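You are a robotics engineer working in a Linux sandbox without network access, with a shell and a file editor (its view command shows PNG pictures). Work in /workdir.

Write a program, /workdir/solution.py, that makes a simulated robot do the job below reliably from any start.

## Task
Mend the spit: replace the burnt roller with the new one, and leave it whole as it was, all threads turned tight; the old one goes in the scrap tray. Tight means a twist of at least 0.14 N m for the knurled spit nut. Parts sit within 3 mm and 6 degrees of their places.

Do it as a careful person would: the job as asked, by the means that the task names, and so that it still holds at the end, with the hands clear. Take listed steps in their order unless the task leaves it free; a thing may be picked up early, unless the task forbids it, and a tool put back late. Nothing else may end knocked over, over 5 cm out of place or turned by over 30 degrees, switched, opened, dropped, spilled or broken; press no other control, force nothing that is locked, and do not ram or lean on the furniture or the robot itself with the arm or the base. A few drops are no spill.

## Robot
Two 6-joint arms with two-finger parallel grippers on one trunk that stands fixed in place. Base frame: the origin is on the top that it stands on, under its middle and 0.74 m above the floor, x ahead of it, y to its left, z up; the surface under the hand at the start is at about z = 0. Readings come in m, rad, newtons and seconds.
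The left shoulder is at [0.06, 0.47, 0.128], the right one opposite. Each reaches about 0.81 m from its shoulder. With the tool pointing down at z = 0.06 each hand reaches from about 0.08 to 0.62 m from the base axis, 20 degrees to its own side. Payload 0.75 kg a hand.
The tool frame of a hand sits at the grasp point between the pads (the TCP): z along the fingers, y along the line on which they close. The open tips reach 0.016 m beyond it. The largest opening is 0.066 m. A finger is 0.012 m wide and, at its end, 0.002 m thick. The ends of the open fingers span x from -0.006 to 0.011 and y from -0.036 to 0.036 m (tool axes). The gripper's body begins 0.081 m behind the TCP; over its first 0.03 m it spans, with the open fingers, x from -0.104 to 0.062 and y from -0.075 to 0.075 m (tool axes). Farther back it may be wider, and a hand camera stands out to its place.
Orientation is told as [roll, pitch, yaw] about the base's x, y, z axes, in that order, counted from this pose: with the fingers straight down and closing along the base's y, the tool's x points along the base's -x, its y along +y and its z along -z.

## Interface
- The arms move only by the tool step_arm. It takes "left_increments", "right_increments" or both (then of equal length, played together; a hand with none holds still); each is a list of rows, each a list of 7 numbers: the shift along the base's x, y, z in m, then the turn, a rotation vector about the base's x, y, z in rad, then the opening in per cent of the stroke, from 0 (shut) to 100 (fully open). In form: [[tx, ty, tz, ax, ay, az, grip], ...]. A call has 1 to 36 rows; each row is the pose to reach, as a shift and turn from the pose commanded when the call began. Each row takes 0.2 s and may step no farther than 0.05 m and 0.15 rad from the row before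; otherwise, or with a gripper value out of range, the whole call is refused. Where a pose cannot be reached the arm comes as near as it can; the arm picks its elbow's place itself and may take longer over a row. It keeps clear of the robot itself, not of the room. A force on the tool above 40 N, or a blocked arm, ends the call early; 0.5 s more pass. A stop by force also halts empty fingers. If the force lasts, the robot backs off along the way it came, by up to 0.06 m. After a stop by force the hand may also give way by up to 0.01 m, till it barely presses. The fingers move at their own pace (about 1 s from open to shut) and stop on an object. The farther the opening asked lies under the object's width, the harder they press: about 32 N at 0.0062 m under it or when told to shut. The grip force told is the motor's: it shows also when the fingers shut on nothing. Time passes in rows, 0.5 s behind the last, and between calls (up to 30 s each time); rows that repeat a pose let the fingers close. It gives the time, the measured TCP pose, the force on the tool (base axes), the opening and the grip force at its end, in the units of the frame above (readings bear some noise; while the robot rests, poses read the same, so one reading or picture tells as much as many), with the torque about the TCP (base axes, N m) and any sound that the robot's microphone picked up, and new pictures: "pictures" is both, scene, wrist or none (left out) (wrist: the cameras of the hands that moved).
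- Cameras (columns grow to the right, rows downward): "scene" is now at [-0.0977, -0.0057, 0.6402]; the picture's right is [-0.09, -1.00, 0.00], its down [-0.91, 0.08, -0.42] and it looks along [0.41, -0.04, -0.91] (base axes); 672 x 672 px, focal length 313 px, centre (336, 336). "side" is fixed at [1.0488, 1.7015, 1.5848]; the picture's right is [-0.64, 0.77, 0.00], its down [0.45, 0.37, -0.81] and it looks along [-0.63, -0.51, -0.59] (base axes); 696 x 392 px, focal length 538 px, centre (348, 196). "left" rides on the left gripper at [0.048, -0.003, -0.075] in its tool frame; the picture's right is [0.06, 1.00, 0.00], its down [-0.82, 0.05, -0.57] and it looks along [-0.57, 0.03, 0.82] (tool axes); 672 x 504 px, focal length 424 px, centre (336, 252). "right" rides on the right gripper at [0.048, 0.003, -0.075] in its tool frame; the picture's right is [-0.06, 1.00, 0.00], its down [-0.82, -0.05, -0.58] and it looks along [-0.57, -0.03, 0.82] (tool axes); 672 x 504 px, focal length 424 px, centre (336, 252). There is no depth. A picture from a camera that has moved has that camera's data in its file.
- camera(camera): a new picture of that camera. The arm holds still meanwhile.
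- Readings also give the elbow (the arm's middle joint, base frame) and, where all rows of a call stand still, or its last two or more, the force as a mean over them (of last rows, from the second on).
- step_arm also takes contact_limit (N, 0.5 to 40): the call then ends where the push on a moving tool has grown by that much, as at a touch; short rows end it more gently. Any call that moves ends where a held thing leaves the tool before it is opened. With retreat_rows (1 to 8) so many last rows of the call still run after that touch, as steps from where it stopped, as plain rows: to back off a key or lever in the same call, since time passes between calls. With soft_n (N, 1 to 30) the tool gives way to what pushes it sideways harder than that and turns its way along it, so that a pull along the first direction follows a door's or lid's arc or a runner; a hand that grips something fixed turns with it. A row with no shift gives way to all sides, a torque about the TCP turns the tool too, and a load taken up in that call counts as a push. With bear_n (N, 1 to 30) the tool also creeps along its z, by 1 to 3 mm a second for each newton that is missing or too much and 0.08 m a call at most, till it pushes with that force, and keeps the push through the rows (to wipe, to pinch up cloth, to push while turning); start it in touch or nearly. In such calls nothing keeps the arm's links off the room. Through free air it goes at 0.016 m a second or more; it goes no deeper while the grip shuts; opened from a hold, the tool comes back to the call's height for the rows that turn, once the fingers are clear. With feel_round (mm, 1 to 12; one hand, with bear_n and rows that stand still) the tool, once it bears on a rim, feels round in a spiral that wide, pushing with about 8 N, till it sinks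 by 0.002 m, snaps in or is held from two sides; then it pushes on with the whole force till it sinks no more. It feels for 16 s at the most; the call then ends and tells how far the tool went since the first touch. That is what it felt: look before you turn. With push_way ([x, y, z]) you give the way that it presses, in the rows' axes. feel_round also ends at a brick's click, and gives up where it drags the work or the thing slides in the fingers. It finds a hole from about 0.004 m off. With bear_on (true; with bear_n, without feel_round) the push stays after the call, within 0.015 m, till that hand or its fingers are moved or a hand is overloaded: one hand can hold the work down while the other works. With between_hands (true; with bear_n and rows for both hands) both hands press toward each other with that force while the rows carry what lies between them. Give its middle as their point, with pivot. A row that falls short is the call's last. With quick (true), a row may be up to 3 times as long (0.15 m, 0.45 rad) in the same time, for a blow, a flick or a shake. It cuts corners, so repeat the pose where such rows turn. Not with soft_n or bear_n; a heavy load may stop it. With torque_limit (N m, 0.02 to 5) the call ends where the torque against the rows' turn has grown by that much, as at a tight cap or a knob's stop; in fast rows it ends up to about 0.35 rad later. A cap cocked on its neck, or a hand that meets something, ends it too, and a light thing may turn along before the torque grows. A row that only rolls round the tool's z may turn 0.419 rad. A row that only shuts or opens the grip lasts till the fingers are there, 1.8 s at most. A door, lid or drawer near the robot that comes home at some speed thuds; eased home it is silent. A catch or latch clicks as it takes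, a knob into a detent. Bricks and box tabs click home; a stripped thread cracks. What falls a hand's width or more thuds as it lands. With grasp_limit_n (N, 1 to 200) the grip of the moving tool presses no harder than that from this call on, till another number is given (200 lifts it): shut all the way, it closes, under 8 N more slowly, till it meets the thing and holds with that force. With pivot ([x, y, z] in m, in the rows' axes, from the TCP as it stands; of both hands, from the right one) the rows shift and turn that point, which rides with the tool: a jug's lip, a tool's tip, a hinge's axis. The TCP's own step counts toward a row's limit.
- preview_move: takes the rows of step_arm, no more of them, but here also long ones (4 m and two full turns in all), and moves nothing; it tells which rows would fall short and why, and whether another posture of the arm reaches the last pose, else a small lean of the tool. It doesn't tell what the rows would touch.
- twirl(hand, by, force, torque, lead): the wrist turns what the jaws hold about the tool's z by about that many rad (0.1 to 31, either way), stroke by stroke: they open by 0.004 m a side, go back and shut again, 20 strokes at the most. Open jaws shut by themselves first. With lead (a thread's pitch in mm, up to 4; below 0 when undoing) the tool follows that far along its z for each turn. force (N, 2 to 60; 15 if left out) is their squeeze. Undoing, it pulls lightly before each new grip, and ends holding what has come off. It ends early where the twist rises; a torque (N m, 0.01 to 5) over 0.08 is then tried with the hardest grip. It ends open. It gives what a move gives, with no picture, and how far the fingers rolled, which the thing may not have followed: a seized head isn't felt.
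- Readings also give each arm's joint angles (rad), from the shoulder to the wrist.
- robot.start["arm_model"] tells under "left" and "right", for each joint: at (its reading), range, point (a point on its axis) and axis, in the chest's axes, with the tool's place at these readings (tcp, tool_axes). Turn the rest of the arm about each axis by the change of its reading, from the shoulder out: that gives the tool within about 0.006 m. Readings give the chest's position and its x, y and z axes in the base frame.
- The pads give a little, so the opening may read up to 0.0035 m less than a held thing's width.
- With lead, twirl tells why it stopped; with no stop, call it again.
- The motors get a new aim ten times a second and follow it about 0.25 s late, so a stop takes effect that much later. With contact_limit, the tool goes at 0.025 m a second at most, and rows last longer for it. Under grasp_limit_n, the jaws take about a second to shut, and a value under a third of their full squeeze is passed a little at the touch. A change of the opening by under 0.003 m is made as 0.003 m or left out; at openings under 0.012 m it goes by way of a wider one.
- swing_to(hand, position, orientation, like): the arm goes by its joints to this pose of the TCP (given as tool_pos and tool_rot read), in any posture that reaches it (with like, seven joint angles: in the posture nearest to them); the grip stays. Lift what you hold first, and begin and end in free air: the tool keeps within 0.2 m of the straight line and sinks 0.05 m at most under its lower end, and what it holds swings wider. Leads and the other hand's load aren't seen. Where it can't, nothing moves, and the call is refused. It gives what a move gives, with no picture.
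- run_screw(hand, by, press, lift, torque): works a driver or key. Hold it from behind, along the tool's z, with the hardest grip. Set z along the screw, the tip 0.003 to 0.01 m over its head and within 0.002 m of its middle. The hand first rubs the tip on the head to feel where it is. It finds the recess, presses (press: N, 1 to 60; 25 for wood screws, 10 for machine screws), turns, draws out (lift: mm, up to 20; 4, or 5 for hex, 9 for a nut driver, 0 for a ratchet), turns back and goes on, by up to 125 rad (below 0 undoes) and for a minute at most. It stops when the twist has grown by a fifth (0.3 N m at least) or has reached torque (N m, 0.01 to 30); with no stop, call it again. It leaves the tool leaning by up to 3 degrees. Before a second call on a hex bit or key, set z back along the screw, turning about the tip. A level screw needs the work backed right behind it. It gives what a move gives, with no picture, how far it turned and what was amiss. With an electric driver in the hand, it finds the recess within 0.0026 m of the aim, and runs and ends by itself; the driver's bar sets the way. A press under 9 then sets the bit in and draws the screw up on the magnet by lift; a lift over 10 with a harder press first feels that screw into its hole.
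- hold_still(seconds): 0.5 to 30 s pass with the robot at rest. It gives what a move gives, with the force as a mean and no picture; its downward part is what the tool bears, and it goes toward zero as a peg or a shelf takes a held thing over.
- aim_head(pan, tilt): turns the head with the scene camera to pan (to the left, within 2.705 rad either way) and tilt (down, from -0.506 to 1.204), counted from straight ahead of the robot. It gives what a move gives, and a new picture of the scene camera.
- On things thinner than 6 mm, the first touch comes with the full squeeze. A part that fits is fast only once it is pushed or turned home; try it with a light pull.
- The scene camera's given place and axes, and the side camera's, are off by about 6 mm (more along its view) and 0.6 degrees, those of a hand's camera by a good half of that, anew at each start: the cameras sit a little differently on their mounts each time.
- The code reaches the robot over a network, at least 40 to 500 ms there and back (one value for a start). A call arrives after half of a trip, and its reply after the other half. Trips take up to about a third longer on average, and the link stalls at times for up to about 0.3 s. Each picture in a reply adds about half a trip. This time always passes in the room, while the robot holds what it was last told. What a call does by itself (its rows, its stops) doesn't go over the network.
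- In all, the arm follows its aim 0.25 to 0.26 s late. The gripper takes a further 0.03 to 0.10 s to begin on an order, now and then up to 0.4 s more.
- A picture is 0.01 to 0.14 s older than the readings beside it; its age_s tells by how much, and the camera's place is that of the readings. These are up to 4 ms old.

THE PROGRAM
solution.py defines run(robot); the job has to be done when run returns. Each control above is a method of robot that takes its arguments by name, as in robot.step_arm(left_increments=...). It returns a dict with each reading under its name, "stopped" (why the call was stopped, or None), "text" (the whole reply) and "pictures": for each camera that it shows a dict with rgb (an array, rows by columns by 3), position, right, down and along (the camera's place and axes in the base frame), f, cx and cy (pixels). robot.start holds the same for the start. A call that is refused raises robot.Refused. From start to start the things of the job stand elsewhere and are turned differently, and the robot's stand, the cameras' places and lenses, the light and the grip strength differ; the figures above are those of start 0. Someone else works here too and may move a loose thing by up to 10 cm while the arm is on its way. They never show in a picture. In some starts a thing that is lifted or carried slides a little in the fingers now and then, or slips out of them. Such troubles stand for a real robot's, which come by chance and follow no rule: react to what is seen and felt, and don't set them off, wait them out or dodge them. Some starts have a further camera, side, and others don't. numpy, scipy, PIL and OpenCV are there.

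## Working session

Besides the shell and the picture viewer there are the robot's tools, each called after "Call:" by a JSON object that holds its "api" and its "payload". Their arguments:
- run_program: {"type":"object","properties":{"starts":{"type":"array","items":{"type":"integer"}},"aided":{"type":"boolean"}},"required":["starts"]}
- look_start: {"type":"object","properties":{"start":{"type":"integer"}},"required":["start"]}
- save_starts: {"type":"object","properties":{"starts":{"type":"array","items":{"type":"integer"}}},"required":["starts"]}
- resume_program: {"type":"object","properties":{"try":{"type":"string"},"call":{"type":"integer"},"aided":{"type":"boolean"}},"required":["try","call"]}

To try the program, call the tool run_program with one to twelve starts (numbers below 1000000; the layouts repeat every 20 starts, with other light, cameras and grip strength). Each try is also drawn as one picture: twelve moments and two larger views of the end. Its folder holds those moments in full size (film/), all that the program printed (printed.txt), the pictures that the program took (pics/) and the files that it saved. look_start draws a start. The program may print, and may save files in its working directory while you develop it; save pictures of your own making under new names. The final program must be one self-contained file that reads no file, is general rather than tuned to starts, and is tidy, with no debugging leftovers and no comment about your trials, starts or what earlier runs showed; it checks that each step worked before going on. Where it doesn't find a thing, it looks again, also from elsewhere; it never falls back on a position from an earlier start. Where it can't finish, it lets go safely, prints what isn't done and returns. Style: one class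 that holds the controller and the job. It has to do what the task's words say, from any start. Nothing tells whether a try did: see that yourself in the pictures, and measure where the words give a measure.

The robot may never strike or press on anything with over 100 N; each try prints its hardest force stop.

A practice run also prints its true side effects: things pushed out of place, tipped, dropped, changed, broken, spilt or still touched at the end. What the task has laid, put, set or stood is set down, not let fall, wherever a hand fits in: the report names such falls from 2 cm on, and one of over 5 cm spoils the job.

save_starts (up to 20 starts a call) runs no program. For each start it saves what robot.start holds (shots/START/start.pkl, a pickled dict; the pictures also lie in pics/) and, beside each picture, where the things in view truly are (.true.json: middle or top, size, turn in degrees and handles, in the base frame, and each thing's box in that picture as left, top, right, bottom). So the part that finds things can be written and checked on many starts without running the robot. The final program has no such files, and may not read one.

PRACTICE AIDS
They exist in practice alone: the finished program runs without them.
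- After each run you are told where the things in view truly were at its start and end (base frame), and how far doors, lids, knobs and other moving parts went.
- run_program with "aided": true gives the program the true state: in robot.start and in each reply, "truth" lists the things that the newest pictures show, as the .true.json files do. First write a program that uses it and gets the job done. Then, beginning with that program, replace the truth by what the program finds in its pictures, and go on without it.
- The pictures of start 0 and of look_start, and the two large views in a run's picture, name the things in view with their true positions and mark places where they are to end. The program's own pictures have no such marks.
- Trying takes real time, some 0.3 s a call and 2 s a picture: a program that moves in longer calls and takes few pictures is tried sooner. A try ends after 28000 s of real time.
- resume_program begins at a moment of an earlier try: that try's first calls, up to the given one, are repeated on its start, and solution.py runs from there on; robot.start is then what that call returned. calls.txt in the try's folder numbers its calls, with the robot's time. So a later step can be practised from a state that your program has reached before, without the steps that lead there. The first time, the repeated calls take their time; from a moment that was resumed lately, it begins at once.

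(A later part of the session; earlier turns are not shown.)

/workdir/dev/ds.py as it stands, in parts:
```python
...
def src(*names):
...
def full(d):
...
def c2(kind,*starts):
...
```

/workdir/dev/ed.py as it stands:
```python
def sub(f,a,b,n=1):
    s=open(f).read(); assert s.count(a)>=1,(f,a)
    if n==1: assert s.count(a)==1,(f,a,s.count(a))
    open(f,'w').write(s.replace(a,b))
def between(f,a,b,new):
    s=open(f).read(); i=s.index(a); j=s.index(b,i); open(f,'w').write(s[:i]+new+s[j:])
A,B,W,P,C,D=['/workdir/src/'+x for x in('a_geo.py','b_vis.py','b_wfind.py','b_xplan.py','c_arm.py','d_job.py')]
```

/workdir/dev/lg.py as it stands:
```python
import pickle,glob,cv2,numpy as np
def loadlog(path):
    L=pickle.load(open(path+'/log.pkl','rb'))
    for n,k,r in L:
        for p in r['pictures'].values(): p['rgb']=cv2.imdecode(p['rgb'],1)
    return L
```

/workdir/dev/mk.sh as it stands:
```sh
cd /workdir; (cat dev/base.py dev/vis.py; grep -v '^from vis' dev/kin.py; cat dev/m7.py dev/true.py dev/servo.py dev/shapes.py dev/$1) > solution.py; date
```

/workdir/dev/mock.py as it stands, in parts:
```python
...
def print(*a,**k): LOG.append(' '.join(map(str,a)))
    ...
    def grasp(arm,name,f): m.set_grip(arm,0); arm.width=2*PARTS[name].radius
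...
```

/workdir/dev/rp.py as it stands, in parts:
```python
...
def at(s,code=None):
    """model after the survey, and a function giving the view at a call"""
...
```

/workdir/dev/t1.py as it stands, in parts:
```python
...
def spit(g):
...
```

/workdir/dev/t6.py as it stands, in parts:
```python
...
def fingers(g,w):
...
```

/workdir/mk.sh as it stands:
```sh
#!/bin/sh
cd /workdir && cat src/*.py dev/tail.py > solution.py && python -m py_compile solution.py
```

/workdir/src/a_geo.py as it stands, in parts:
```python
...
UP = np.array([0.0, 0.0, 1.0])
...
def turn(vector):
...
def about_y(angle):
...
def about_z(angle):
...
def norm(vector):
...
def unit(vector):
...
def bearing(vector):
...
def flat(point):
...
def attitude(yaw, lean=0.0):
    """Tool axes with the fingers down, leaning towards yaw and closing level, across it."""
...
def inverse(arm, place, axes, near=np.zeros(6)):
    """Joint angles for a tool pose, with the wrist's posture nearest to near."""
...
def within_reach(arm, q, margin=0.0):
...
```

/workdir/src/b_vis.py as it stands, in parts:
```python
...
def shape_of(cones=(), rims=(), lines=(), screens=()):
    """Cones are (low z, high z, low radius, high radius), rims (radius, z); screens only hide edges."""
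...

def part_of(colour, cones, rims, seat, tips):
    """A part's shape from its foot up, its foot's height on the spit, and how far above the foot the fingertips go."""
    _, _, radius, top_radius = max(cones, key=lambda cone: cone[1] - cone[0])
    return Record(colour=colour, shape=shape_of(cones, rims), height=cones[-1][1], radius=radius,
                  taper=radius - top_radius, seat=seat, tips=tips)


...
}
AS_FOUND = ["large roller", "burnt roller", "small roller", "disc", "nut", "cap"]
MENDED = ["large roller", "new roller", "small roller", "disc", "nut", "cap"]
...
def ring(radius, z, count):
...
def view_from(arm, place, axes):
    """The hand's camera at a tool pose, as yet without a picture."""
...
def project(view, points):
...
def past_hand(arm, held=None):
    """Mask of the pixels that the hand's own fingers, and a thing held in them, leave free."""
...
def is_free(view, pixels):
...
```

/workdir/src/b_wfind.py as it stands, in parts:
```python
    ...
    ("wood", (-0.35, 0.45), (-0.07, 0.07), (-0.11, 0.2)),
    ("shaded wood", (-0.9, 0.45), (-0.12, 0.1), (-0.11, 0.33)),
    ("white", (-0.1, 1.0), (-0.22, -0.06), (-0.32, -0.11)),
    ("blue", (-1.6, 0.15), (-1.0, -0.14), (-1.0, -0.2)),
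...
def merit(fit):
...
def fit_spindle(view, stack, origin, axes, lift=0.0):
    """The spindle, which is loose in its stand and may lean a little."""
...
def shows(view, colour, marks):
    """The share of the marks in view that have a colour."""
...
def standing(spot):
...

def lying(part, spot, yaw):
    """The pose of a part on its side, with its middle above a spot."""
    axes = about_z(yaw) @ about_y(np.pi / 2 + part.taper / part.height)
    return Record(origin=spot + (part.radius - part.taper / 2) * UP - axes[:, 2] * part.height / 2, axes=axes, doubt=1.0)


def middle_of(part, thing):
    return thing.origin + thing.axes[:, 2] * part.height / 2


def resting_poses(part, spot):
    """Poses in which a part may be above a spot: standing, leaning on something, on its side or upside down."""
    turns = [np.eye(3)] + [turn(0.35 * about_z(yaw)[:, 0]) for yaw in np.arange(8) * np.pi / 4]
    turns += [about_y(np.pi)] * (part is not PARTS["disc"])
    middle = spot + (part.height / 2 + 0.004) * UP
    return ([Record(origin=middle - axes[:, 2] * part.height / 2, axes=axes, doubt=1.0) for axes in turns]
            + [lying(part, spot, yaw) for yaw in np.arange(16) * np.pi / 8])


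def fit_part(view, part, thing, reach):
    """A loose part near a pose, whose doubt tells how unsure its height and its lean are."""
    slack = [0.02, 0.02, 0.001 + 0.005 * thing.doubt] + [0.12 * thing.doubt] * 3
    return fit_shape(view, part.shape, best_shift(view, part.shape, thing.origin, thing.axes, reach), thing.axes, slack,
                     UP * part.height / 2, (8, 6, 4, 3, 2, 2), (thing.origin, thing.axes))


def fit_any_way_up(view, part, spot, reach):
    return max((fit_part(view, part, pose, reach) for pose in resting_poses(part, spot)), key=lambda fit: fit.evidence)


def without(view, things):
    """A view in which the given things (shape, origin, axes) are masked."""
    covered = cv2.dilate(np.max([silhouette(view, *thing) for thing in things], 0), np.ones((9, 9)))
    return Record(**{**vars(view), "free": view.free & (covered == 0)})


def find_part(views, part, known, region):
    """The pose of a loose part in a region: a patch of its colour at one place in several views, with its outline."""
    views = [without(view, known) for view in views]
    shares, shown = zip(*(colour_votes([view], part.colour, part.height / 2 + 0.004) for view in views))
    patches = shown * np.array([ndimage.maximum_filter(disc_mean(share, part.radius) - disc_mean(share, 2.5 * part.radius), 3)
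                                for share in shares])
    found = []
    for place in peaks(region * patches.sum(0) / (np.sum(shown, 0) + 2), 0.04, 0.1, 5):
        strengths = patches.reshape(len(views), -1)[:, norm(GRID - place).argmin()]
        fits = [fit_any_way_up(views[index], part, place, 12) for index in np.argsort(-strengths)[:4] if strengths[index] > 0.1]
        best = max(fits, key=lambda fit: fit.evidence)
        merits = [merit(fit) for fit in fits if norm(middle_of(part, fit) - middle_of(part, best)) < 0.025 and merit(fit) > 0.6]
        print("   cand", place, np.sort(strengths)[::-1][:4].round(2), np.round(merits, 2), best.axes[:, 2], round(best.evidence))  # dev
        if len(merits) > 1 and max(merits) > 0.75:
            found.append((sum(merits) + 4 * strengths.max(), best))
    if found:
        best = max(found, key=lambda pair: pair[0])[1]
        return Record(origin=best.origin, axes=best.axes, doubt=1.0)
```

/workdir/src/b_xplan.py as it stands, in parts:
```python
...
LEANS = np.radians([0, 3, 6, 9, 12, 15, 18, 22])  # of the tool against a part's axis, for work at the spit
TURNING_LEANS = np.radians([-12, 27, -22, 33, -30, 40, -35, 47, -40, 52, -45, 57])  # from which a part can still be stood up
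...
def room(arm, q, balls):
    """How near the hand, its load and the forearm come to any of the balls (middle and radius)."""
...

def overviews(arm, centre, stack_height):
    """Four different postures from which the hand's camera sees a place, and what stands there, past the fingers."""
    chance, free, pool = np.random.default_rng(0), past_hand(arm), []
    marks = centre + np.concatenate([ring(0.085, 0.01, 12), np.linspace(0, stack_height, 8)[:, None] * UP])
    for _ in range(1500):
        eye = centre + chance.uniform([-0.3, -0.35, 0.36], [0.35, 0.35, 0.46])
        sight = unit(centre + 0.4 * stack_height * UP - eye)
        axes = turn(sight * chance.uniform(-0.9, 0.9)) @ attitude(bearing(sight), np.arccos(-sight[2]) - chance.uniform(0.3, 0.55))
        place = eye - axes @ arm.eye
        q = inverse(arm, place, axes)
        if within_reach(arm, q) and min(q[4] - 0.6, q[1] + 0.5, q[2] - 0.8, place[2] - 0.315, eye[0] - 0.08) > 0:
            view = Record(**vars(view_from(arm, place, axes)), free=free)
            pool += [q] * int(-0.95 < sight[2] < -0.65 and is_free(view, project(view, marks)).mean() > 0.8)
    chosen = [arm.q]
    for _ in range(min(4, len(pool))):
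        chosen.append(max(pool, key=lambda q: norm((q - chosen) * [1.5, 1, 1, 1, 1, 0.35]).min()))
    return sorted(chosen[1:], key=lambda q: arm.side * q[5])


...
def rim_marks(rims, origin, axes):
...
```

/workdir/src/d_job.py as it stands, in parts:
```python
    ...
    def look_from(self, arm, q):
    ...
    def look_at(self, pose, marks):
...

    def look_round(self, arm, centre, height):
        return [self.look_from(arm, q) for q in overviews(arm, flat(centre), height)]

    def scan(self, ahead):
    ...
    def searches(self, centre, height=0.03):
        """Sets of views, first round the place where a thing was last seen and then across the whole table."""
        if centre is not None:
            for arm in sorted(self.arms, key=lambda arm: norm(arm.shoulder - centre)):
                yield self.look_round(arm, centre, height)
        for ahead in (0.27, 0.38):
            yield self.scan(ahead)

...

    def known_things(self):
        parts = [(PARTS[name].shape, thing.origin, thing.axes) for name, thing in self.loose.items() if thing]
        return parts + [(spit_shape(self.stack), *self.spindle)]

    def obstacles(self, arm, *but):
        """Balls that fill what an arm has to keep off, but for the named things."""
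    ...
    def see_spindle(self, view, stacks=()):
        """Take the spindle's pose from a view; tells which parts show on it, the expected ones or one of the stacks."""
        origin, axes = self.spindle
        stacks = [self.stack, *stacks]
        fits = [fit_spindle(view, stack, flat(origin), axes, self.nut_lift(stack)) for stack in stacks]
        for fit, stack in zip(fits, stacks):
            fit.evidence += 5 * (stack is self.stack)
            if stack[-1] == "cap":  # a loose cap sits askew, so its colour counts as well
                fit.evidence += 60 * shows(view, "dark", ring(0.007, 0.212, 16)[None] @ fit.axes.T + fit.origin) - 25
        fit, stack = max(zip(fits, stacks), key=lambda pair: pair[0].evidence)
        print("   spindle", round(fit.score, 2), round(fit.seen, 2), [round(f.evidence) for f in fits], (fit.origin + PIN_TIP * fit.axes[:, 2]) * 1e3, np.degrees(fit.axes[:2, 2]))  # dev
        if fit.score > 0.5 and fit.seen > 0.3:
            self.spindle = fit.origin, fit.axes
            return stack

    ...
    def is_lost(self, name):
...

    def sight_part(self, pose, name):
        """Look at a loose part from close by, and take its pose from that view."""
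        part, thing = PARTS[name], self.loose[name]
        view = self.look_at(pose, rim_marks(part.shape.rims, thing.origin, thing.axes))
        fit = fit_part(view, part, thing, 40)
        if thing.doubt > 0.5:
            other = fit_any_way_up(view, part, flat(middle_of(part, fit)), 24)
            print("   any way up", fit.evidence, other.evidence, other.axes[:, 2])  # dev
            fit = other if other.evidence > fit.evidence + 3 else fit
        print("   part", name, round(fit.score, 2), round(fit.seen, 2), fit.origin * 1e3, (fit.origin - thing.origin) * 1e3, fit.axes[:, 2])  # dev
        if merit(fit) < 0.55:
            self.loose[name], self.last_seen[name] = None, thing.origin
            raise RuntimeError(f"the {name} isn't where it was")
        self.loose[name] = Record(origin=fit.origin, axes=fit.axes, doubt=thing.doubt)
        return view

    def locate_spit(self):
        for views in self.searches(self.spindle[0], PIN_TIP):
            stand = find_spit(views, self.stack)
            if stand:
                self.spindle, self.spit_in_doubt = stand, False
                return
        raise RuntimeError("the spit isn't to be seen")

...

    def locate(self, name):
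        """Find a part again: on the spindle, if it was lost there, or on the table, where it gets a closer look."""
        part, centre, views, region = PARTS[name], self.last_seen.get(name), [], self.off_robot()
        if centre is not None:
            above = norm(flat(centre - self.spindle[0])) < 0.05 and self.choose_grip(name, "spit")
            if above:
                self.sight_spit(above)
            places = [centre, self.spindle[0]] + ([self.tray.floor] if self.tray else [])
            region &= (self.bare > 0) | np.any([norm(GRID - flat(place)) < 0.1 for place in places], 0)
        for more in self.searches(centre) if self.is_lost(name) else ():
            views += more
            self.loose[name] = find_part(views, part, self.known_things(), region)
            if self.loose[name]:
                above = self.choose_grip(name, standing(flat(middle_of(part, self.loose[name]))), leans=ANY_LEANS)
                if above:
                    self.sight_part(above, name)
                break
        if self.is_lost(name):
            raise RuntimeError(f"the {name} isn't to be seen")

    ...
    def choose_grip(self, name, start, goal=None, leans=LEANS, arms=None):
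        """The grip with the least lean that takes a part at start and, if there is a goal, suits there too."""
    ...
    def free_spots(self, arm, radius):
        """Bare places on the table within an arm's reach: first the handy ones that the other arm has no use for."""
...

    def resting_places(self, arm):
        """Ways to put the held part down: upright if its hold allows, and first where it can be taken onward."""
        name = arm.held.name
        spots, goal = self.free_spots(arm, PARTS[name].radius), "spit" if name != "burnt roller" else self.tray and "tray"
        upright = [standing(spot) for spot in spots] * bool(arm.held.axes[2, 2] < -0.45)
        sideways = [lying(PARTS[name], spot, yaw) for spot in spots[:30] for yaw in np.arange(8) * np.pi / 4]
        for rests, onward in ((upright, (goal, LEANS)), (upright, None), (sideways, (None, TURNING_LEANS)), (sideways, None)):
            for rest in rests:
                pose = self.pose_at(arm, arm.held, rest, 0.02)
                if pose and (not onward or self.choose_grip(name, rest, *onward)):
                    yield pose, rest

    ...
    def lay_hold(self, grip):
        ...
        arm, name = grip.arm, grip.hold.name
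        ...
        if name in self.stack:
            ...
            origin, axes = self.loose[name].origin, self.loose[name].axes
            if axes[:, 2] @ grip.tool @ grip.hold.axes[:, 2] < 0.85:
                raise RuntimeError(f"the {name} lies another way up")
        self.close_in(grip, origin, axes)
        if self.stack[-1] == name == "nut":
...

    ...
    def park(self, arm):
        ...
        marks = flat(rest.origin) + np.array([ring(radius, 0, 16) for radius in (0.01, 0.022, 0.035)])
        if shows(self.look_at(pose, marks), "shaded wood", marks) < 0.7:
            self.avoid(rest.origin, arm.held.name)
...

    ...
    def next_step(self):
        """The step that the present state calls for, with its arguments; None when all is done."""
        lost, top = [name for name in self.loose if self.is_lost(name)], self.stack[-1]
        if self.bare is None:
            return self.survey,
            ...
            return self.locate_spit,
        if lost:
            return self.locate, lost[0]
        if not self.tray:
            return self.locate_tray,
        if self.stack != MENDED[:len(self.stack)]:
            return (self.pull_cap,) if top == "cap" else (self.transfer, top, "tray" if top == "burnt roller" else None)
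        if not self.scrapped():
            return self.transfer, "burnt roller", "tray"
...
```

View /workdir/v/a.png

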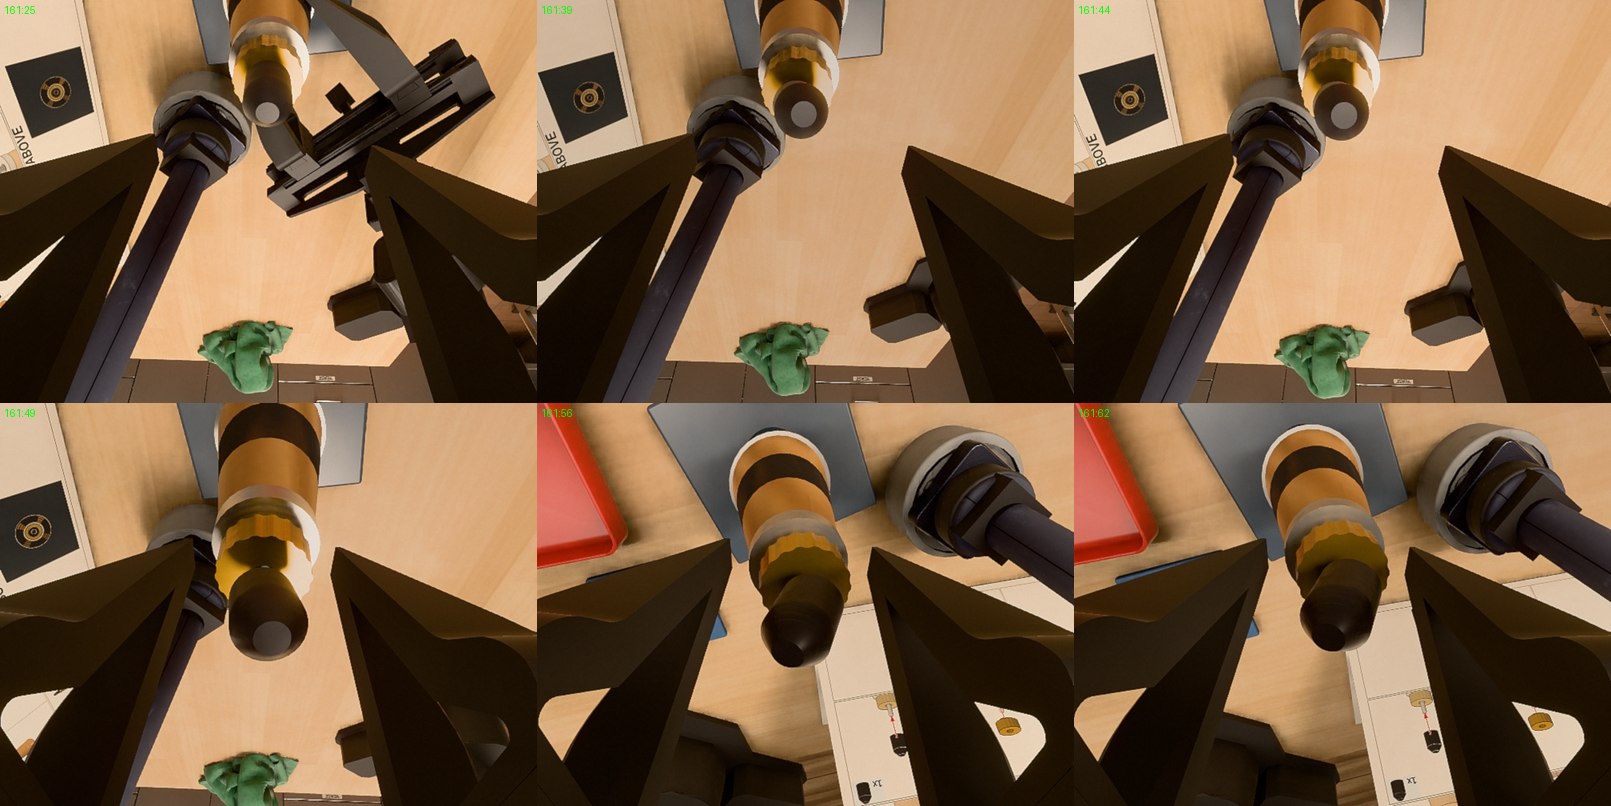

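```bash
cd /workdir/dev && cat t27.py; cat > t30.py <<'EOF'
from ds import *
exec(src()); import builtins; print=lambda *a,**k:None
P_=builtins.print
np.set_printoptions(precision=2)
def row(v,spindle,lift):
    st=AS_FOUND; fit=fit_spindle(v,st[:-1],flat(spindle[0]),spindle[1],lift); f2=fit_spindle(v,st,flat(spindle[0]),spindle[1],0)
    return round(f2.evidence-fit.evidence),[round(float(shows(v,'dark',ring(r,z,16)[None]@fit.axes.T+fit.origin)),2) for r,z in((.007,.212),(.006,.219),(.005,.222),(.005,.225))]
for s,o in c2('spit'):
    if o['stack'][-1] in('nut','cap'):
        P_(s,o['n'],o['stack'][-1],o['held'],*row(full(o['v']),o['spindle'],o['lift'] if o['stack'][-1]=='nut' else 0))
import rp
m,view=rp.at(161)
for n in(25,39,44): P_('161b',n,*row(view(n),m.spindle,0))
EOF
python t30.py | sort -k3,3 -s | awk '{printf "%s; ", $0} NR%3==0{print ""}'
```

```text
from ds import *
exec(src()); import builtins; print=builtins.print
for s,o in c2('spit'):
    if o['stack'][-1] not in('nut','cap'): continue
    v=full(o['v']); base=o['stack'][:5]; origin,axes=o['spindle']
    F=[fit_spindle(v,st,flat(origin),axes,o['lift']*(st[-1]=='nut')) for st in(base,base+['cap'])]; f=max(F,key=lambda f:f.evidence)
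    marks=(np.array([ring(.007,.212+o['lift'],16),ring(.004,.222,16)]))@f.axes.T+f.origin
    sh,seen=read_off(v,coloured(v,'dark'),marks)
    print(s,o['n'],o['stack'][-1],o['held'],[round(f.evidence) for f in F],[f'{a[b].mean():.2f}/{b.mean():.2f}' for a,b in zip(sh,seen)],end=' ;; ' if o['n']%1 else '\n')
161b 44 -4 [0.31, 0.69, 0.6, 0.52]; 161b 39 1 [0.31, 0.69, 0.62, 0.55]; 161b 25 23 [0.88, 0.88, 0.81, 0.74]; 
120 24 cap None 45 [0.62, 0.8, 0.97, 1.0]; 120 345 cap None 16 [0.9, 1.0, 1.0, 1.0]; 122 29 cap None 21 [1.0, 1.0, 1.0, 0.88]; 
122 287 cap None 11 [1.0, 1.0, 1.0, 0.88]; 125 25 cap None 17 [0.69, 0.81, 0.74, 0.69]; 125 286 cap None 18 [0.87, 0.81, 0.76, 0.74]; 
126 25 cap None 16 [1.0, 1.0, 0.88, 0.75]; 126 272 cap None 9 [0.97, 0.94, 0.88, 0.76]; 132 25 cap None 14 [0.82, 0.75, 0.75, 0.7]; 
132 309 cap None 24 [0.88, 0.76, 0.75, 0.75]; 134 25 cap None 1 [1.0, 1.0, 1.0, 1.0]; 137 26 cap None 4 [0.94, 1.0, 1.0, 1.0]; 
137 321 cap None 14 [0.96, 1.0, 1.0, 1.0]; 138 24 cap None 17 [0.96, 1.0, 1.0, 1.0]; 138 301 cap None 21 [0.98, 1.0, 1.0, 1.0]; 
148 24 cap None 11 [1.0, 1.0, 1.0, 1.0]; 148 282 cap None 9 [0.98, 1.0, 1.0, 1.0]; 161 25 cap None 26 [0.88, 0.86, 0.81, 0.75]; 
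163 29 cap None 9 [1.0, 1.0, 1.0, 1.0]; 163 338 cap None 22 [0.88, 0.75, 0.75, 0.73]; 166 26 cap None 17 [1.0, 1.0, 0.88, 0.78]; 
167 25 cap None 9 [1.0, 1.0, 1.0, 1.0]; 168 24 cap None 11 [1.0, 1.0, 1.0, 1.0]; 173 26 cap None 9 [0.75, 0.75, 0.74, 0.67]; 
173 305 cap None 16 [0.83, 0.75, 0.75, 0.73]; 175 26 cap None 19 [1.0, 0.84, 0.81, 0.75]; 175 334 cap None 24 [1.0, 1.0, 1.0, 1.0]; 
179 25 cap None 15 [1.0, 1.0, 1.0, 1.0]; 179 310 cap None 19 [0.8, 0.81, 0.75, 0.73]; 120 41 nut None -16 [0.0, 0.03, 0.1, 0.05]; 
120 273 nut None -29 [0.04, 0.0, 0.0, 0.18]; 120 274 nut None -43 [0.07, 0.0, 0.1, 0.22]; 120 330 nut None -10 [0.06, 0.1, 0.08, 0.0]; 
120 337 nut cap -14 [0.0, 0.15, 0.11, 0.0]; 122 50 nut None -9 [0.0, 0.08, 0.08, 0.15]; 122 215 nut None -24 [0.0, 0.0, 0.0, 0.16]; 
122 216 nut None -45 [0.0, 0.0, 0.01, 0.15]; 122 269 nut None -15 [0.0, 0.09, 0.06, 0.12]; 122 276 nut cap -18 [0.0, 0.0, 0.0, 0.0]; 
125 42 nut None -13 [0.0, 0.02, 0.02, 0.06]; 125 208 nut None -36 [0.0, 0.0, 0.0, 0.2]; 125 209 nut None -42 [0.0, 0.0, 0.04, 0.08]; 
125 269 nut None -17 [0.0, 0.09, 0.07, 0.02]; 125 276 nut cap -13 [0.0, 0.01, 0.08, 0.07]; 126 42 nut None -15 [0.0, 0.08, 0.1, 0.0]; 
126 201 nut None -75 [0.0, 0.0, 0.04, 0.15]; 126 202 nut None -58 [0.04, 0.0, 0.04, 0.1]; 126 257 nut None -7 [0.0, 0.12, 0.13, 0.0]; 
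126 264 nut cap -16 [0.0, 0.01, 0.04, 0.01]; 132 42 nut None -16 [0.0, 0.09, 0.08, 0.1]; 132 238 nut None -62 [0.0, 0.0, 0.07, 0.09]; 
132 239 nut None -47 [0.0, 0.0, 0.15, 0.19]; 132 295 nut None -16 [0.0, 0.02, 0.13, 0.06]; 132 302 nut cap -16 [0.0, 0.01, 0.22, 0.16]; 
134 42 nut None -12 [0.0, 0.16, 0.17, 0.12]; 137 44 nut None -13 [0.0, 0.09, 0.13, 0.1]; 137 249 nut None -39 [0.09, 0.0, 0.25, 0.25]; 
137 250 nut None -46 [0.01, 0.04, 0.29, 0.28]; 137 306 nut None -20 [0.0, 0.28, 0.09, 0.15]; 137 313 nut cap -19 [0.0, 0.24, 0.16, 0.12]; 
138 41 nut None -17 [0.0, 0.1, 0.07, 0.04]; 138 230 nut None -38 [0.1, 0.05, 0.3, 0.3]; 138 231 nut None -65 [0.04, 0.01, 0.27, 0.25]; 
138 284 nut None -17 [0.0, 0.05, 0.11, 0.0]; 138 291 nut cap -15 [0.0, 0.09, 0.06, 0.0]; 148 43 nut None -14 [0.0, 0.0, 0.03, 0.02]; 
148 206 nut None -36 [0.0, 0.0, 0.0, 0.15]; 148 207 nut None -41 [0.03, 0.0, 0.0, 0.11]; 148 269 nut None -18 [0.0, 0.07, 0.0, 0.0]; 
148 275 nut cap -9 [0.0, 0.0, 0.15, 0.16]; 161 39 nut None 4 [0.87, 1.0, 1.0, 0.81]; 161 56 nut None 9 [0.82, 1.0, 0.99, 0.81]; 
161 229 nut None -54 [0.56, 1.0, 1.0, 1.0]; 161 230 nut None -55 [0.55, 1.0, 1.0, 1.0]; 161 289 nut None 5 [0.88, 1.0, 1.0, 0.81]; 
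163 47 nut None -15 [0.0, 0.12, 0.18, 0.12]; 163 108 nut None -43 [0.0, 0.0, 0.0, 0.25]; 163 121 nut None -45 [0.0, 0.0, 0.06, 0.25]; 
163 260 nut None -55 [0.0, 0.0, 0.1, 0.25]; 163 261 nut None -54 [0.0, 0.0, 0.11, 0.25]; 163 322 nut None -13 [0.0, 0.06, 0.19, 0.2]; 
163 329 nut cap -8 [0.0, 0.07, 0.23, 0.18]; 166 43 nut None -17 [0.0, 0.16, 0.08, 0.0]; 167 42 nut None -11 [0.0, 0.18, 0.25, 0.06]; 
168 39 nut None -5 [0.9, 1.0, 1.0, 1.0]; 168 58 nut None -5 [1.0, 1.0, 1.0, 1.0]; 168 224 nut None -16 [0.69, 0.96, 0.89, 0.81]; 
168 225 nut None -44 [0.71, 1.0, 1.0, 1.0]; 168 281 nut None 8 [0.94, 1.0, 1.0, 1.0]; 173 43 nut None -10 [0.0, 0.0, 0.07, 0.08]; 
173 232 nut None -116 [0.06, 0.0, 0.18, 0.06]; 173 234 nut None -32 [0.0, 0.0, 0.12, 0.13]; 173 291 nut None -16 [0.0, 0.03, 0.1, 0.04]; 
173 298 nut cap -17 [0.0, 0.12, 0.23, 0.1]; 175 50 nut None -9 [0.0, 0.06, 0.0, 0.04]; 175 110 nut None -48 [0.0, 0.0, 0.07, 0.2]; 
175 246 nut None -48 [0.0, 0.0, 0.02, 0.02]; 175 247 nut None -50 [0.0, 0.0, 0.04, 0.12]; 175 304 nut None -17 [0.0, 0.0, 0.04, 0.0]; 
175 327 nut cap -22 [0.0, 0.02, 0.0, 0.0]; 179 43 nut None -14 [0.0, 0.06, 0.14, 0.16]; 179 228 nut None -71 [0.0, 0.0, 0.06, 0.24]; 
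179 229 nut None -50 [0.0, 0.0, 0.01, 0.25]; 179 296 nut None -9 [0.0, 0.12, 0.13, 0.11]; 179 302 nut cap -10 [0.0, 0.05, 0.1, 0.07]; 
```

```bash
cd /workdir/dev && cp -r ../src /workdir/src_bak_023 && cat > e1.py <<'EOF'
from ed import *
between(B,'def part_of(','AS_FOUND =','''def part_of(colour, cones, rims, seat, tips, tilts):
    """A part's shape from its foot up and its foot's height on the spit.

    The fingertips go tips above the foot; tilts are the degrees from upright at which the part can also lie.
    """
    _, _, radius, top_radius = max(cones, key=lambda cone: cone[1] - cone[0])
    return Record(colour=colour, shape=shape_of(cones, rims), height=cones[-1][1], radius=radius,
                  taper=radius - top_radius, seat=seat, tips=tips, tilts=np.radians(tilts))


def roller(colour, low, high, seat):
    rims = [(low, 0), (high, 0.032), (0.0045, 0), (0.0045, 0.032)]
    return part_of(colour, [(0, 0.032, low, high)], rims, seat, 0.014, [97, 180])


PARTS = {
    "large roller": roller("orange", 0.0278, 0.0238, 0.093),
    "burnt roller": roller("dark", 0.0238, 0.0200, 0.125),
    "new roller": roller("orange", 0.0238, 0.0200, 0.125),
    "small roller": roller("orange", 0.0200, 0.0160, 0.157),
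    "disc": part_of("steel", [(0, 0.008, 0.017, 0.017)], [(0.017, 0), (0.017, 0.008), (0.0055, 0.008)], 0.189, 0.0012, [90]),
    "nut": part_of("brass", [(0, 0.003, 0.0075, 0.0075), (0.003, 0.014, 0.0137, 0.0137)],
                   [(0.005, 0), (0.0075, 0), (0.0137, 0.003), (0.0137, 0.014), (0.0042, 0.014)], 0.1977, 0.003, [90, 180]),
    "cap": part_of("dark", [(0, 0.017, 0.009, 0.009), (0.017, 0.023, 0.009, 0.004)], [(0.009, 0), (0.004, 0.023)],
                   0.213, 0.004, [90, 130]),
}
''')
sub(W,'''    ("shaded wood", (-0.9, 0.45), (-0.12, 0.1), (-0.11, 0.33)),
''','')
between(W,'def lying(','def middle_of','''def resting(part, spot, tilt, yaw):
    """The pose of a tilted part that touches the table, with its middle above a spot."""
    axes, (low, high, low_radius, high_radius) = about_z(yaw) @ about_y(tilt), np.transpose(part.shape.cones)
    lowest = np.min(np.cos(tilt) * np.r_[low, high] - np.sin(tilt) * np.r_[low_radius, high_radius])
    return Record(origin=spot - flat(axes[:, 2]) * part.height / 2 - lowest * UP, axes=axes, doubt=1.0)


''')
between(W,'def resting_poses(','def fit_part','''def resting_poses(part, spot):
    """Poses in which a part may be above a spot: standing, leaning on something, or fallen over."""
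    kinds = [(0.0, 1), (0.35, 8)] + [(tilt, 16 if tilt < np.pi else 1) for tilt in part.tilts]
    return [resting(part, spot + 0.002 * UP, tilt, yaw) for tilt, count in kinds for yaw in np.arange(count) * 2 * np.pi / count]


''')
between(W,'def fit_any_way_up(','def without','''def fit_any_way_up(views, part, spot, reach):
    """A part's fits in several views, the best first, for the resting pose that they bear out best."""
    options = [[fit_part(view, part, pose, reach) for view in views] for pose in resting_poses(part, spot)]
    kinds = {}  # dev
    for fits in options:  # dev
        kind = int(np.degrees(np.arccos(np.median([f.axes[2, 2] for f in fits]))) / 20 + .5) * 20  # dev
        kinds[kind] = max(kinds.get(kind, -99), round(sum(f.evidence for f in fits)))  # dev
    if reach > 20: print("   ways up", dict(sorted(kinds.items())))  # dev
    return sorted(max(options, key=lambda fits: sum(fit.evidence for fit in fits)), key=lambda fit: -fit.evidence)


''')
sub(W,'''        fits = [fit_any_way_up(views[index], part, place, 12) for index in np.argsort(-strengths)[:4] if strengths[index] > 0.1]
        best = max(fits, key=lambda fit: fit.evidence)
''','''        clearest = [views[index] for index in np.argsort(-strengths)[:4] if strengths[index] > 0.1]
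        best, *_ = fits = fit_any_way_up(clearest, part, place, 12)
''')
between(P,'def overviews(','    chosen = [arm.q]','''def overviews(arm, centre, height, balls=None):
    """Four different postures from which the hand's camera sees a place, and what stands there, past the fingers.

    They lie above everything or, where the obstacles are given, close to the place.
    """
    chance, free, pool, scale = np.random.default_rng(0), past_hand(arm), [], 1.0 if balls is None else 0.4
    marks = centre + np.concatenate([ring(0.085 * scale, 0.01, 12), np.linspace(0, height, 8)[:, None] * UP])
    for _ in range(1500):
        eye = centre + scale * chance.uniform([-0.3, -0.35, 0.36], [0.35, 0.35, 0.46])
        sight = unit(centre + 0.4 * height * UP - eye)
        axes = turn(sight * chance.uniform(-0.9, 0.9)) @ attitude(bearing(sight), np.arccos(-sight[2]) - chance.uniform(0.3, 0.55))
        place = eye - axes @ arm.eye
        q = inverse(arm, place, axes)
        if -0.95 < sight[2] < -0.65 and within_reach(arm, q) and min(q[4] - 0.6, q[1] + 0.5, q[2] - 0.8) > 0:
            clear = place[2] > 0.315 and eye[0] > 0.08 if balls is None else room(arm, q, balls) > 0.03
            view = Record(**vars(view_from(arm, place, axes)), free=free)
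            pool += [q] * int(clear and is_free(view, project(view, marks)).mean() > 0.8)
''')
sub(D,'''    def look_round(self, arm, centre, height):
        return [self.look_from(arm, q) for q in overviews(arm, flat(centre), height)]
''','''    def look_round(self, arm, centre, height, balls=None):
        return [self.look_from(arm, q) for q in overviews(arm, flat(centre), height, balls)]

    def nearest_arms(self, place):
        return sorted(self.arms, key=lambda arm: norm(arm.shoulder - place))
''')
sub(D,"for arm in sorted(self.arms, key=lambda arm: norm(arm.shoulder - centre)):","for arm in self.nearest_arms(centre):")
sub(D,'''    def known_things(self):
        parts = [(PARTS[name].shape, thing.origin, thing.axes) for name, thing in self.loose.items() if thing]
''','''    def known_things(self, but=None):
        parts = [(PARTS[name].shape, thing.origin, thing.axes) for name, thing in self.loose.items() if thing and name != but]
''')
sub(D,'''fit.evidence += 60 * shows(view, "dark", ring(0.007, 0.212, 16)[None] @ fit.axes.T + fit.origin) - 25''',
 '''fit.evidence += 100 * shows(view, "dark", ring(0.006, 0.219, 16)[None] @ fit.axes.T + fit.origin) - 45''')
between(D,'    def sight_part(','    def locate_spit','''    def take_fit(self, name, fit, doubt):
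        print("   part", name, round(fit.score, 2), round(fit.seen, 2), fit.origin * 1e3, (fit.origin - self.loose[name].origin) * 1e3, fit.axes[:, 2])  # dev
        if merit(fit) < 0.55:
            self.loose[name], self.last_seen[name] = None, self.loose[name].origin
            raise RuntimeError(f"the {name} isn't where it was")
        self.loose[name] = Record(origin=fit.origin, axes=fit.axes, doubt=doubt)

    def sight_part(self, pose, name):
        """Look at a loose part from where the hand sets out for it, and take its pose from that view."""
        part, thing = PARTS[name], self.loose[name]
        view = self.look_at(pose, rim_marks(part.shape.rims, thing.origin, thing.axes))
        self.take_fit(name, fit_part(view, part, thing, 40), thing.doubt)
        return view

    def examine(self, name):
        """Look at a loose part closely from several sides, to see which way up it is."""
        part, spot = PARTS[name], flat(middle_of(PARTS[name], self.loose[name]))
        for arm in self.nearest_arms(spot):
            views = [without(view, self.known_things(name)) for view in self.look_round(arm, spot, part.height, self.obstacles(arm))]
            if views:
                self.take_fit(name, fit_any_way_up(views, part, spot, 30)[0], 0.5)
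                break
        self.loose[name].doubt = 0.5

''')
between(D,'    def locate(self, name):','        part, centre','''    def locate(self, name):
        """Find a part again: on the spindle, if it was lost there, or on the table."""
''')
between(D,'''            if self.loose[name]:
                above = self.choose_grip(name, standing''','        if self.is_lost(name):\n            raise','''            if self.loose[name]:
                break
''')
between(D,'    def resting_places(','            for rest in rests:','''    def resting_places(self, arm):
        """Ways to put the held part down: as near upright as its hold allows, and first where it can be taken onward."""
        name, part = arm.held.name, PARTS[arm.held.name]
        spots, goal = self.free_spots(arm, part.radius), "spit" if name != "burnt roller" else self.tray and "tray"
        upright = [standing(spot) for spot in spots] * bool(arm.held.axes[2, 2] < -0.45)
        lying, aslant = ([resting(part, spot, tilt, yaw * np.pi / 4) for tilt in tilts for spot in spots[:30] for yaw in range(8)]
                         for tilts in (part.tilts[:1], (1.2, 1.9, 2.3, 2.8)))
        for rests, onward in ((upright, (goal, LEANS)), (upright, None), (lying, (None, TURNING_LEANS)), (lying + aslant, None)):
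''')
sub(D,'''            if axes[:, 2] @ grip.tool @ grip.hold.axes[:, 2] < 0.85:
                raise RuntimeError(f"the {name} lies another way up")
''','''            if axes[:, 2] @ grip.tool @ grip.hold.axes[:, 2] < 0.9:
                raise RuntimeError(f"the {name} has been turned")
''')
sub(D,'''if shows(self.look_at(pose, marks), "shaded wood", marks) < 0.7:''','''if shows(self.look_at(pose, marks), "red", marks) > 0.3:''')
sub(D,'''        lost, top = [name for name in self.loose if self.is_lost(name)], self.stack[-1]
''','''        unsure, top = [name for name, thing in self.loose.items() if not thing or thing.doubt > 0.5], self.stack[-1]
''')
sub(D,'''        if lost:
            return self.locate, lost[0]
        if not self.tray:
            return self.locate_tray,
''','''        if not self.tray:
            return self.locate_tray,
        if unsure:
            return self.locate if self.is_lost(unsure[0]) else self.examine, unsure[0]
''')
EOF
python e1.py && cd .. && ./mk.sh && cat dev/t25.py dev/t29.py dev/mock.py
```

```text
# replay surveys with the present code; compare new roller with the run's result
from rp import *
import time
np.set_printoptions(precision=3,suppress=True,linewidth=200)
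for s in sys.argv[1:]:
    m,G,rb=load(s,'/workdir/solution.py'); out=[]
    G['print']=lambda *a,**k: out.append(a) if a[0]=='   cand' else None
    m.survey(); t=m.loose['new roller']
    print(s,t and t.origin,[(a[1].round(2).tolist(),a[3]) for a in out])
from ds import *
exec(src()); import builtins,time; print=builtins.print
np.set_printoptions(precision=2)
for s,o in c2('find'):
    if s=='166' or len(o['views'])>8: continue
    known=[(PARTS[n].shape,t.origin,t.axes) for n,t in o['loose'].items() if t]+[(spit_shape(o['stack']),*o['spindle'])]
    print('==',s,o['n'],o['name'],len(o['views'])); t=time.time()
    r=find_part([full(v) for v in o['views']],PARTS[o['name']],known,(norm(GRID)>.07)&((o['bare']>0)|(norm(GRID-o['spindle'][0])<.1)|(norm(GRID-o['tray'].floor)<.1))); print('   ->',r and r.origin,round(time.time()-t,1))
from ds import *
import re,builtins,time,traceback
exec(src()); MAX_SETBACKS=2
LOG=[]
def print(*a,**k): LOG.append(' '.join(map(str,a)))
def prepared(s):
    f=f'/tmp/prep{s}.pkl'
    L=loadlog(path(s)); m=SpitMender(Record(start=L[0][2]))
    if not os.path.exists(f):
        views=[];T={}
        for n,k,r in L:
            for t in r.get('truth') or []: T.setdefault(t['name'],t)
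        for n,k,r in L[1:]:
            m.take_readings(r); views+=[make_view(a,r['pictures'][a.name]) for a in m.arms if a.name in r['pictures']]
        for a in m.arms: a.wood=wood_tint([v for v in views if v.arm is a])
        m.spindle=calibrate(m.arms,views,AS_FOUND,flat(T['spit stand']['centre']),about_z(np.radians(T['spit stand']['yaw'])))
        pickle.dump((m.spindle,*map_table(views,m.spindle[0]),find_tray(views),find_part(views,PARTS['new roller'],m.known_things(),norm(GRID)>.07),[(a.offset,a.mount,a.wood) for a in m.arms],T),open(f,'wb'))
    m.spindle,m.bare,m.fixtures,m.tray,m.loose['new roller'],am,m.T=pickle.load(open(f,'rb'))
    for a,x in zip(m.arms,am): a.offset,a.mount,a.wood=x
    m.take_readings(L[0][2])
    return m
def mock(m):
    st=Record(t=0,pics=0,calls=0,minroom=(1,''),reach=0)
    def send(arm,aims,grips=None,**o):
        assert 1<=len(aims)<=36
        p,A=arm.aim
        for a,B in aims:
            lim=(.15,.45) if o.get('quick') else (.05,.419)
            assert norm(a-p)<=lim[0] and norm(turn_of(B@A.T))<=lim[1],(norm(a-p),norm(turn_of(B@A.T)))
            p,A=a,B; arm.q=inverse(arm,p,A,arm.q+sag(arm,arm.q)); q=arm.q; arm.q=q-sag(arm,q-sag(arm,q))
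            if not within_reach(arm,m.joints(arm),-.025) and abs(arm.q[4])>.3: st.reach+=1; print('   REACH',arm.name,arm.q.round(2))
            r=room(arm,m.joints(arm),m.obstacles(arm,*(['spit','tray',*m.loose] if arm.way_out is not None else [])))
            if r<st.minroom[0]: st.minroom=(round(r,3),[l for l in LOG if l.startswith('STEP')][-1],arm.name,m.pose(arm)[0].round(2))
        arm.aim=p,A; st.t+=.2*len(aims)+.8; st.calls+=1; st.pics+=o.get('pictures')=='wrist'
        if grips: arm.grip=grips[-1]; arm.width=arm.grip*.00066
        m.heard='snap'
        return {'text':'torque grew' if 'torque_limit' in o and m.undone<5 else '','stopped':None,arm.name+'_ft_torque':0}
    m.send=send; FRICTION[:]=0
    def view(arm,r):
        v=Record(**vars(view_from(arm,*m.pose(arm))),free=past_hand(arm,arm.held),arm=arm); v.tints=np.zeros((504,672,3),np.float32)+np.float32(arm.wood+[-.3,.6,0]); return v
    globals()['shows']=lambda *a:1
    m.view=view
    def see(v,stacks=()):
        e=edges_in(v,spit_shape(m.stack),*m.spindle)[1]; print('   vis',is_free(v,e).mean().round(2),is_free(v,project(v,m.on_spindle(.222)[None]))); return m.stack
    m.see_spindle=see
    m.sight_part=lambda pose,name: m.look_at(pose,rim_marks(PARTS[name].shape.rims,m.loose[name].origin,m.loose[name].axes))
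    def grasp(arm,name,f): m.set_grip(arm,0); arm.width=2*PARTS[name].radius
    m.grasp=grasp; m.stays_behind=lambda a,r:(m.bring(a,np.zeros(3),m.pose(a)[0]+r*UP,m.pose(a)[1]),1)
    m.robot=Record(Refused=KeyboardInterrupt)
    return st
if __name__=='__main__':
  for s in range(int(sys.argv[1]),int(sys.argv[2])):
    LOG.clear(); m=prepared(s); st=mock(m); t=time.time()
    try: m.work()
    except Exception: LOG.append('Setback '+traceback.format_exc()[-700:])
    open(f'/tmp/mock{s}.txt','w').write('\n'.join(l for l in LOG if 'miss' not in l))
    builtins.print(s,m.stack==MENDED,'t',round(st.t),'pics',st.pics,'reach',st.reach,'room',st.minroom,'cpu',round(time.time()-t),' '.join(''.join(re.search(r' (l|r)(?:eft|ight) (-?\d+)',l).groups()) for l in LOG if l.startswith('   grip')),[l for l in LOG if l.startswith('Setback')])
```

```bash
cd /workdir/dev && (python t25.py 120 125 130 134 136 144 161 171 173 2>&1 | cut -c1-260) & 
cd /workdir/dev && python - <<'EOF'
s=open('mock.py').read()
s=s.replace("    def grasp(arm,name,f)","    globals()['fit_any_way_up']=lambda views,part,spot,reach:(print('   close views',len(views),[(round(norm(v.eye-spot),2),round(np.degrees(bearing(v.eye-spot))),round(np.degrees(np.arccos(unit(v.eye-spot)[2])))) for v in views]),[Record(origin=spot,axes=np.eye(3),score=1,seen=1)])[1]\n    def grasp(arm,name,f)")
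open('mock.py','w').write(s)
EOF
cd /workdir/dev && python mock.py 100 110; grep -h "close views" /tmp/mock10?.txt; wait
```

```text
100 False t 60 pics 8 reach 0 room (np.float64(0.018), 'STEP pull_cap ()', 'right', array([ 0.14, -0.09,  0.27])) cpu 1 r6 ['Setback: something is in the way of the cap', 'Setback: something is in the way of the cap']
101 False t 63 pics 8 reach 0 room (np.float64(0.018), 'STEP pull_cap ()', 'left', array([0.14, 0.05, 0.27])) cpu 1 l9 ['Setback: something is in the way of the cap', 'Setback: something is in the way of the cap']
102 False t 69 pics 8 reach 2 room (np.float64(0.018), 'STEP pull_cap ()', 'left', array([ 0.19, -0.04,  0.27])) cpu 1 l15 ['Setback: something is in the way of the cap', 'Setback: something is in the way of the cap']
103 False t 63 pics 8 reach 0 room (np.float64(0.008), 'STEP pull_cap ()', 'left', array([0.26, 0.11, 0.14])) cpu 1 l0 ['Setback: something is in the way of the cap', 'Setback: something is in the way of the cap']
104 False t 66 pics 8 reach 0 room (np.float64(0.012), 'STEP pull_cap ()', 'left', array([0.22, 0.1 , 0.19])) cpu 1 l6 ['Setback: something is in the way of the cap', 'Setback: something is in the way of the cap']
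105 False t 62 pics 8 reach 0 room (np.float64(0.018), 'STEP pull_cap ()', 'right', array([ 0.19, -0.01,  0.27])) cpu 1 r0 ['Setback: something is in the way of the cap', 'Setback: something is in the way of the cap']
106 False t 62 pics 8 reach 0 room (np.float64(0.018), 'STEP pull_cap ()', 'left', array([0.13, 0.11, 0.27])) cpu 1 l12 ['Setback: something is in the way of the cap', 'Setback: something is in the way of the cap']
107 False t 63 pics 8 reach 0 room (np.float64(0.018), 'STEP pull_cap ()', 'left', array([0.26, 0.09, 0.27])) cpu 1 l0 ['Setback: something is in the way of the cap', 'Setback: something is in the way of the cap']
108 False t 61 pics 8 reach 0 room (np.float64(0.018), 'STEP pull_cap ()', 'right', array([ 0.32, -0.07,  0.27])) cpu 1 r0 ['Setback: something is in the way of the cap', 'Setback: something is in the way of the cap']
109 False t 60 pics 8 reach 0 room (np.float64(0.018), 'STEP pull_cap ()', 'right', array([ 0.18, -0.01,  0.27])) cpu 1 r0 ['Setback: something is in the way of the cap', 'Setback: something is in the way of the cap']
   close views 4 [(np.float64(0.21), -86, 42), (np.float64(0.19), 139, 21), (np.float64(0.26), -42, 45), (np.float64(0.19), -52, 18)]
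   close views 4 [(np.float64(0.23), 35, 46), (np.float64(0.18), -106, 28), (np.float64(0.23), 39, 46), (np.float64(0.19), -75, 31)]
   close views 4 [(np.float64(0.18), 19, 27), (np.float64(0.19), 156, 40), (np.float64(0.19), 5, 23), (np.float64(0.2), -80, 41)]
   close views 4 [(np.float64(0.19), 22, 35), (np.float64(0.21), -103, 35), (np.float64(0.23), 56, 48), (np.float64(0.2), -81, 41)]
   close views 4 [(np.float64(0.23), 35, 46), (np.float64(0.18), -153, 20), (np.float64(0.2), 64, 39), (np.float64(0.2), -84, 41)]
   close views 4 [(np.float64(0.25), 35, 42), (np.float64(0.19), -109, 30), (np.float64(0.2), 35, 40), (np.float64(0.2), -79, 41)]
   close views 4 [(np.float64(0.21), 48, 40), (np.float64(0.19), -113, 25), (np.float64(0.26), 51, 43), (np.float64(0.2), -68, 31)]
   close views 4 [(np.float64(0.2), 65, 39), (np.float64(0.22), -129, 38), (np.float64(0.19), 84, 40), (np.float64(0.2), -110, 41)]
   close views 4 [(np.float64(0.21), 148, 42), (np.float64(0.2), -96, 40), (np.float64(0.25), -41, 46), (np.float64(0.18), 68, 28)]
   close views 4 [(np.float64(0.2), 18, 42), (np.float64(0.18), -123, 18), (np.float64(0.2), -61, 37), (np.float64(0.2), 37, 46)]
120 [0.12 0.17 0.  ] [([0.12, 0.16, 0.0], array([0.98, 0.98, 0.98, 0.83])), ([0.58, 0.09, 0.0], array([], dtype=float64)), ([0.27, 0.47, 0.0], array([], dtype=float64)), ([-0.08, 0.61, 0.0], array([0.71])), ([0.1, 0.2, 0.0], array([0.98, 1.  , 0.84]))]
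125 [0.14 0.3  0.  ] [([0.15, 0.31, 0.0], array([0.98, 0.93, 0.89, 0.91])), ([0.34, 0.48, 0.0], array([], dtype=float64)), ([0.46, 0.48, 0.0], array([], dtype=float64)), ([0.14, 0.35, 0.0], array([0.92, 0.91, 0.96])), ([0.19, -0.62, 0.0], array([0.7]))]
130 [0.12 0.21 0.01] [([0.12, 0.22, 0.0], array([1.  , 1.  , 0.9 , 0.93])), ([0.41, 0.51, 0.0], array([], dtype=float64)), ([0.12, 0.61, 0.0], array([0.74, 0.68])), ([0.14, 0.19, 0.0], array([0.98, 0.98, 0.98, 0.95])), ([0.44, 0.48, 0.0], array([], dtype=float
134 [0.08 0.22 0.01] [([0.08, 0.22, 0.0], array([0.9 , 0.93, 0.92, 0.79])), ([0.07, 0.26, 0.0], array([0.68, 0.62])), ([0.1, 0.19, 0.0], array([0.69, 0.62, 0.65])), ([0.64, 0.0, 0.0], array([], dtype=float64)), ([0.43, 0.48, 0.0], array([], dtype=float64))]
136 [0.3  0.31 0.01] [([0.3, 0.31, 0.0], array([0.98, 0.93, 1.  , 0.98])), ([0.13, 0.61, 0.0], array([0.74, 0.7 , 0.62])), ([0.39, 0.57, 0.0], array([0.63])), ([0.22, -0.57, 0.0], array([0.69, 0.71])), ([0.13, -0.62, 0.0], array([0.73]))]
144 [0.22 0.26 0.  ] [([0.22, 0.25, 0.0], array([0.98, 1.  , 0.97, 0.93])), ([0.12, 0.61, 0.0], array([0.77])), ([-0.09, 0.61, 0.0], array([0.77])), ([0.22, 0.29, 0.0], array([1.  , 1.  , 0.93])), ([0.64, 0.24, 0.0], array([0.78]))]
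161 [0.15 0.27 0.  ] [([0.16, 0.28, 0.0], array([0.96, 0.98, 1.  , 1.  ])), ([-0.1, 0.61, 0.0], array([0.71, 0.73])), ([0.12, 0.61, 0.0], array([0.63, 0.65])), ([-0.03, 0.37, 0.0], array([0.87])), ([0.22, -0.62, 0.0], array([0.63]))]
171 [0.22 0.33 0.  ] [([0.22, 0.32, 0.0], array([0.95, 0.97, 0.97, 0.97])), ([0.13, 0.61, 0.0], array([0.7])), ([0.37, 0.53, 0.0], array([], dtype=float64)), ([0.22, 0.36, 0.0], array([0.95, 0.97, 0.97, 0.97])), ([-0.07, 0.61, 0.0], array([0.69]))]
173 [0.24 0.27 0.  ] [([0.24, 0.26, 0.0], array([0.98, 0.98, 1.  , 0.97])), ([0.12, 0.61, 0.0], array([0.75, 0.7 ])), ([0.45, 0.55, 0.0], array([], dtype=float64)), ([0.49, 0.52, 0.0], array([0.69])), ([-0.05, 0.61, 0.0], array([0.77]))]
```

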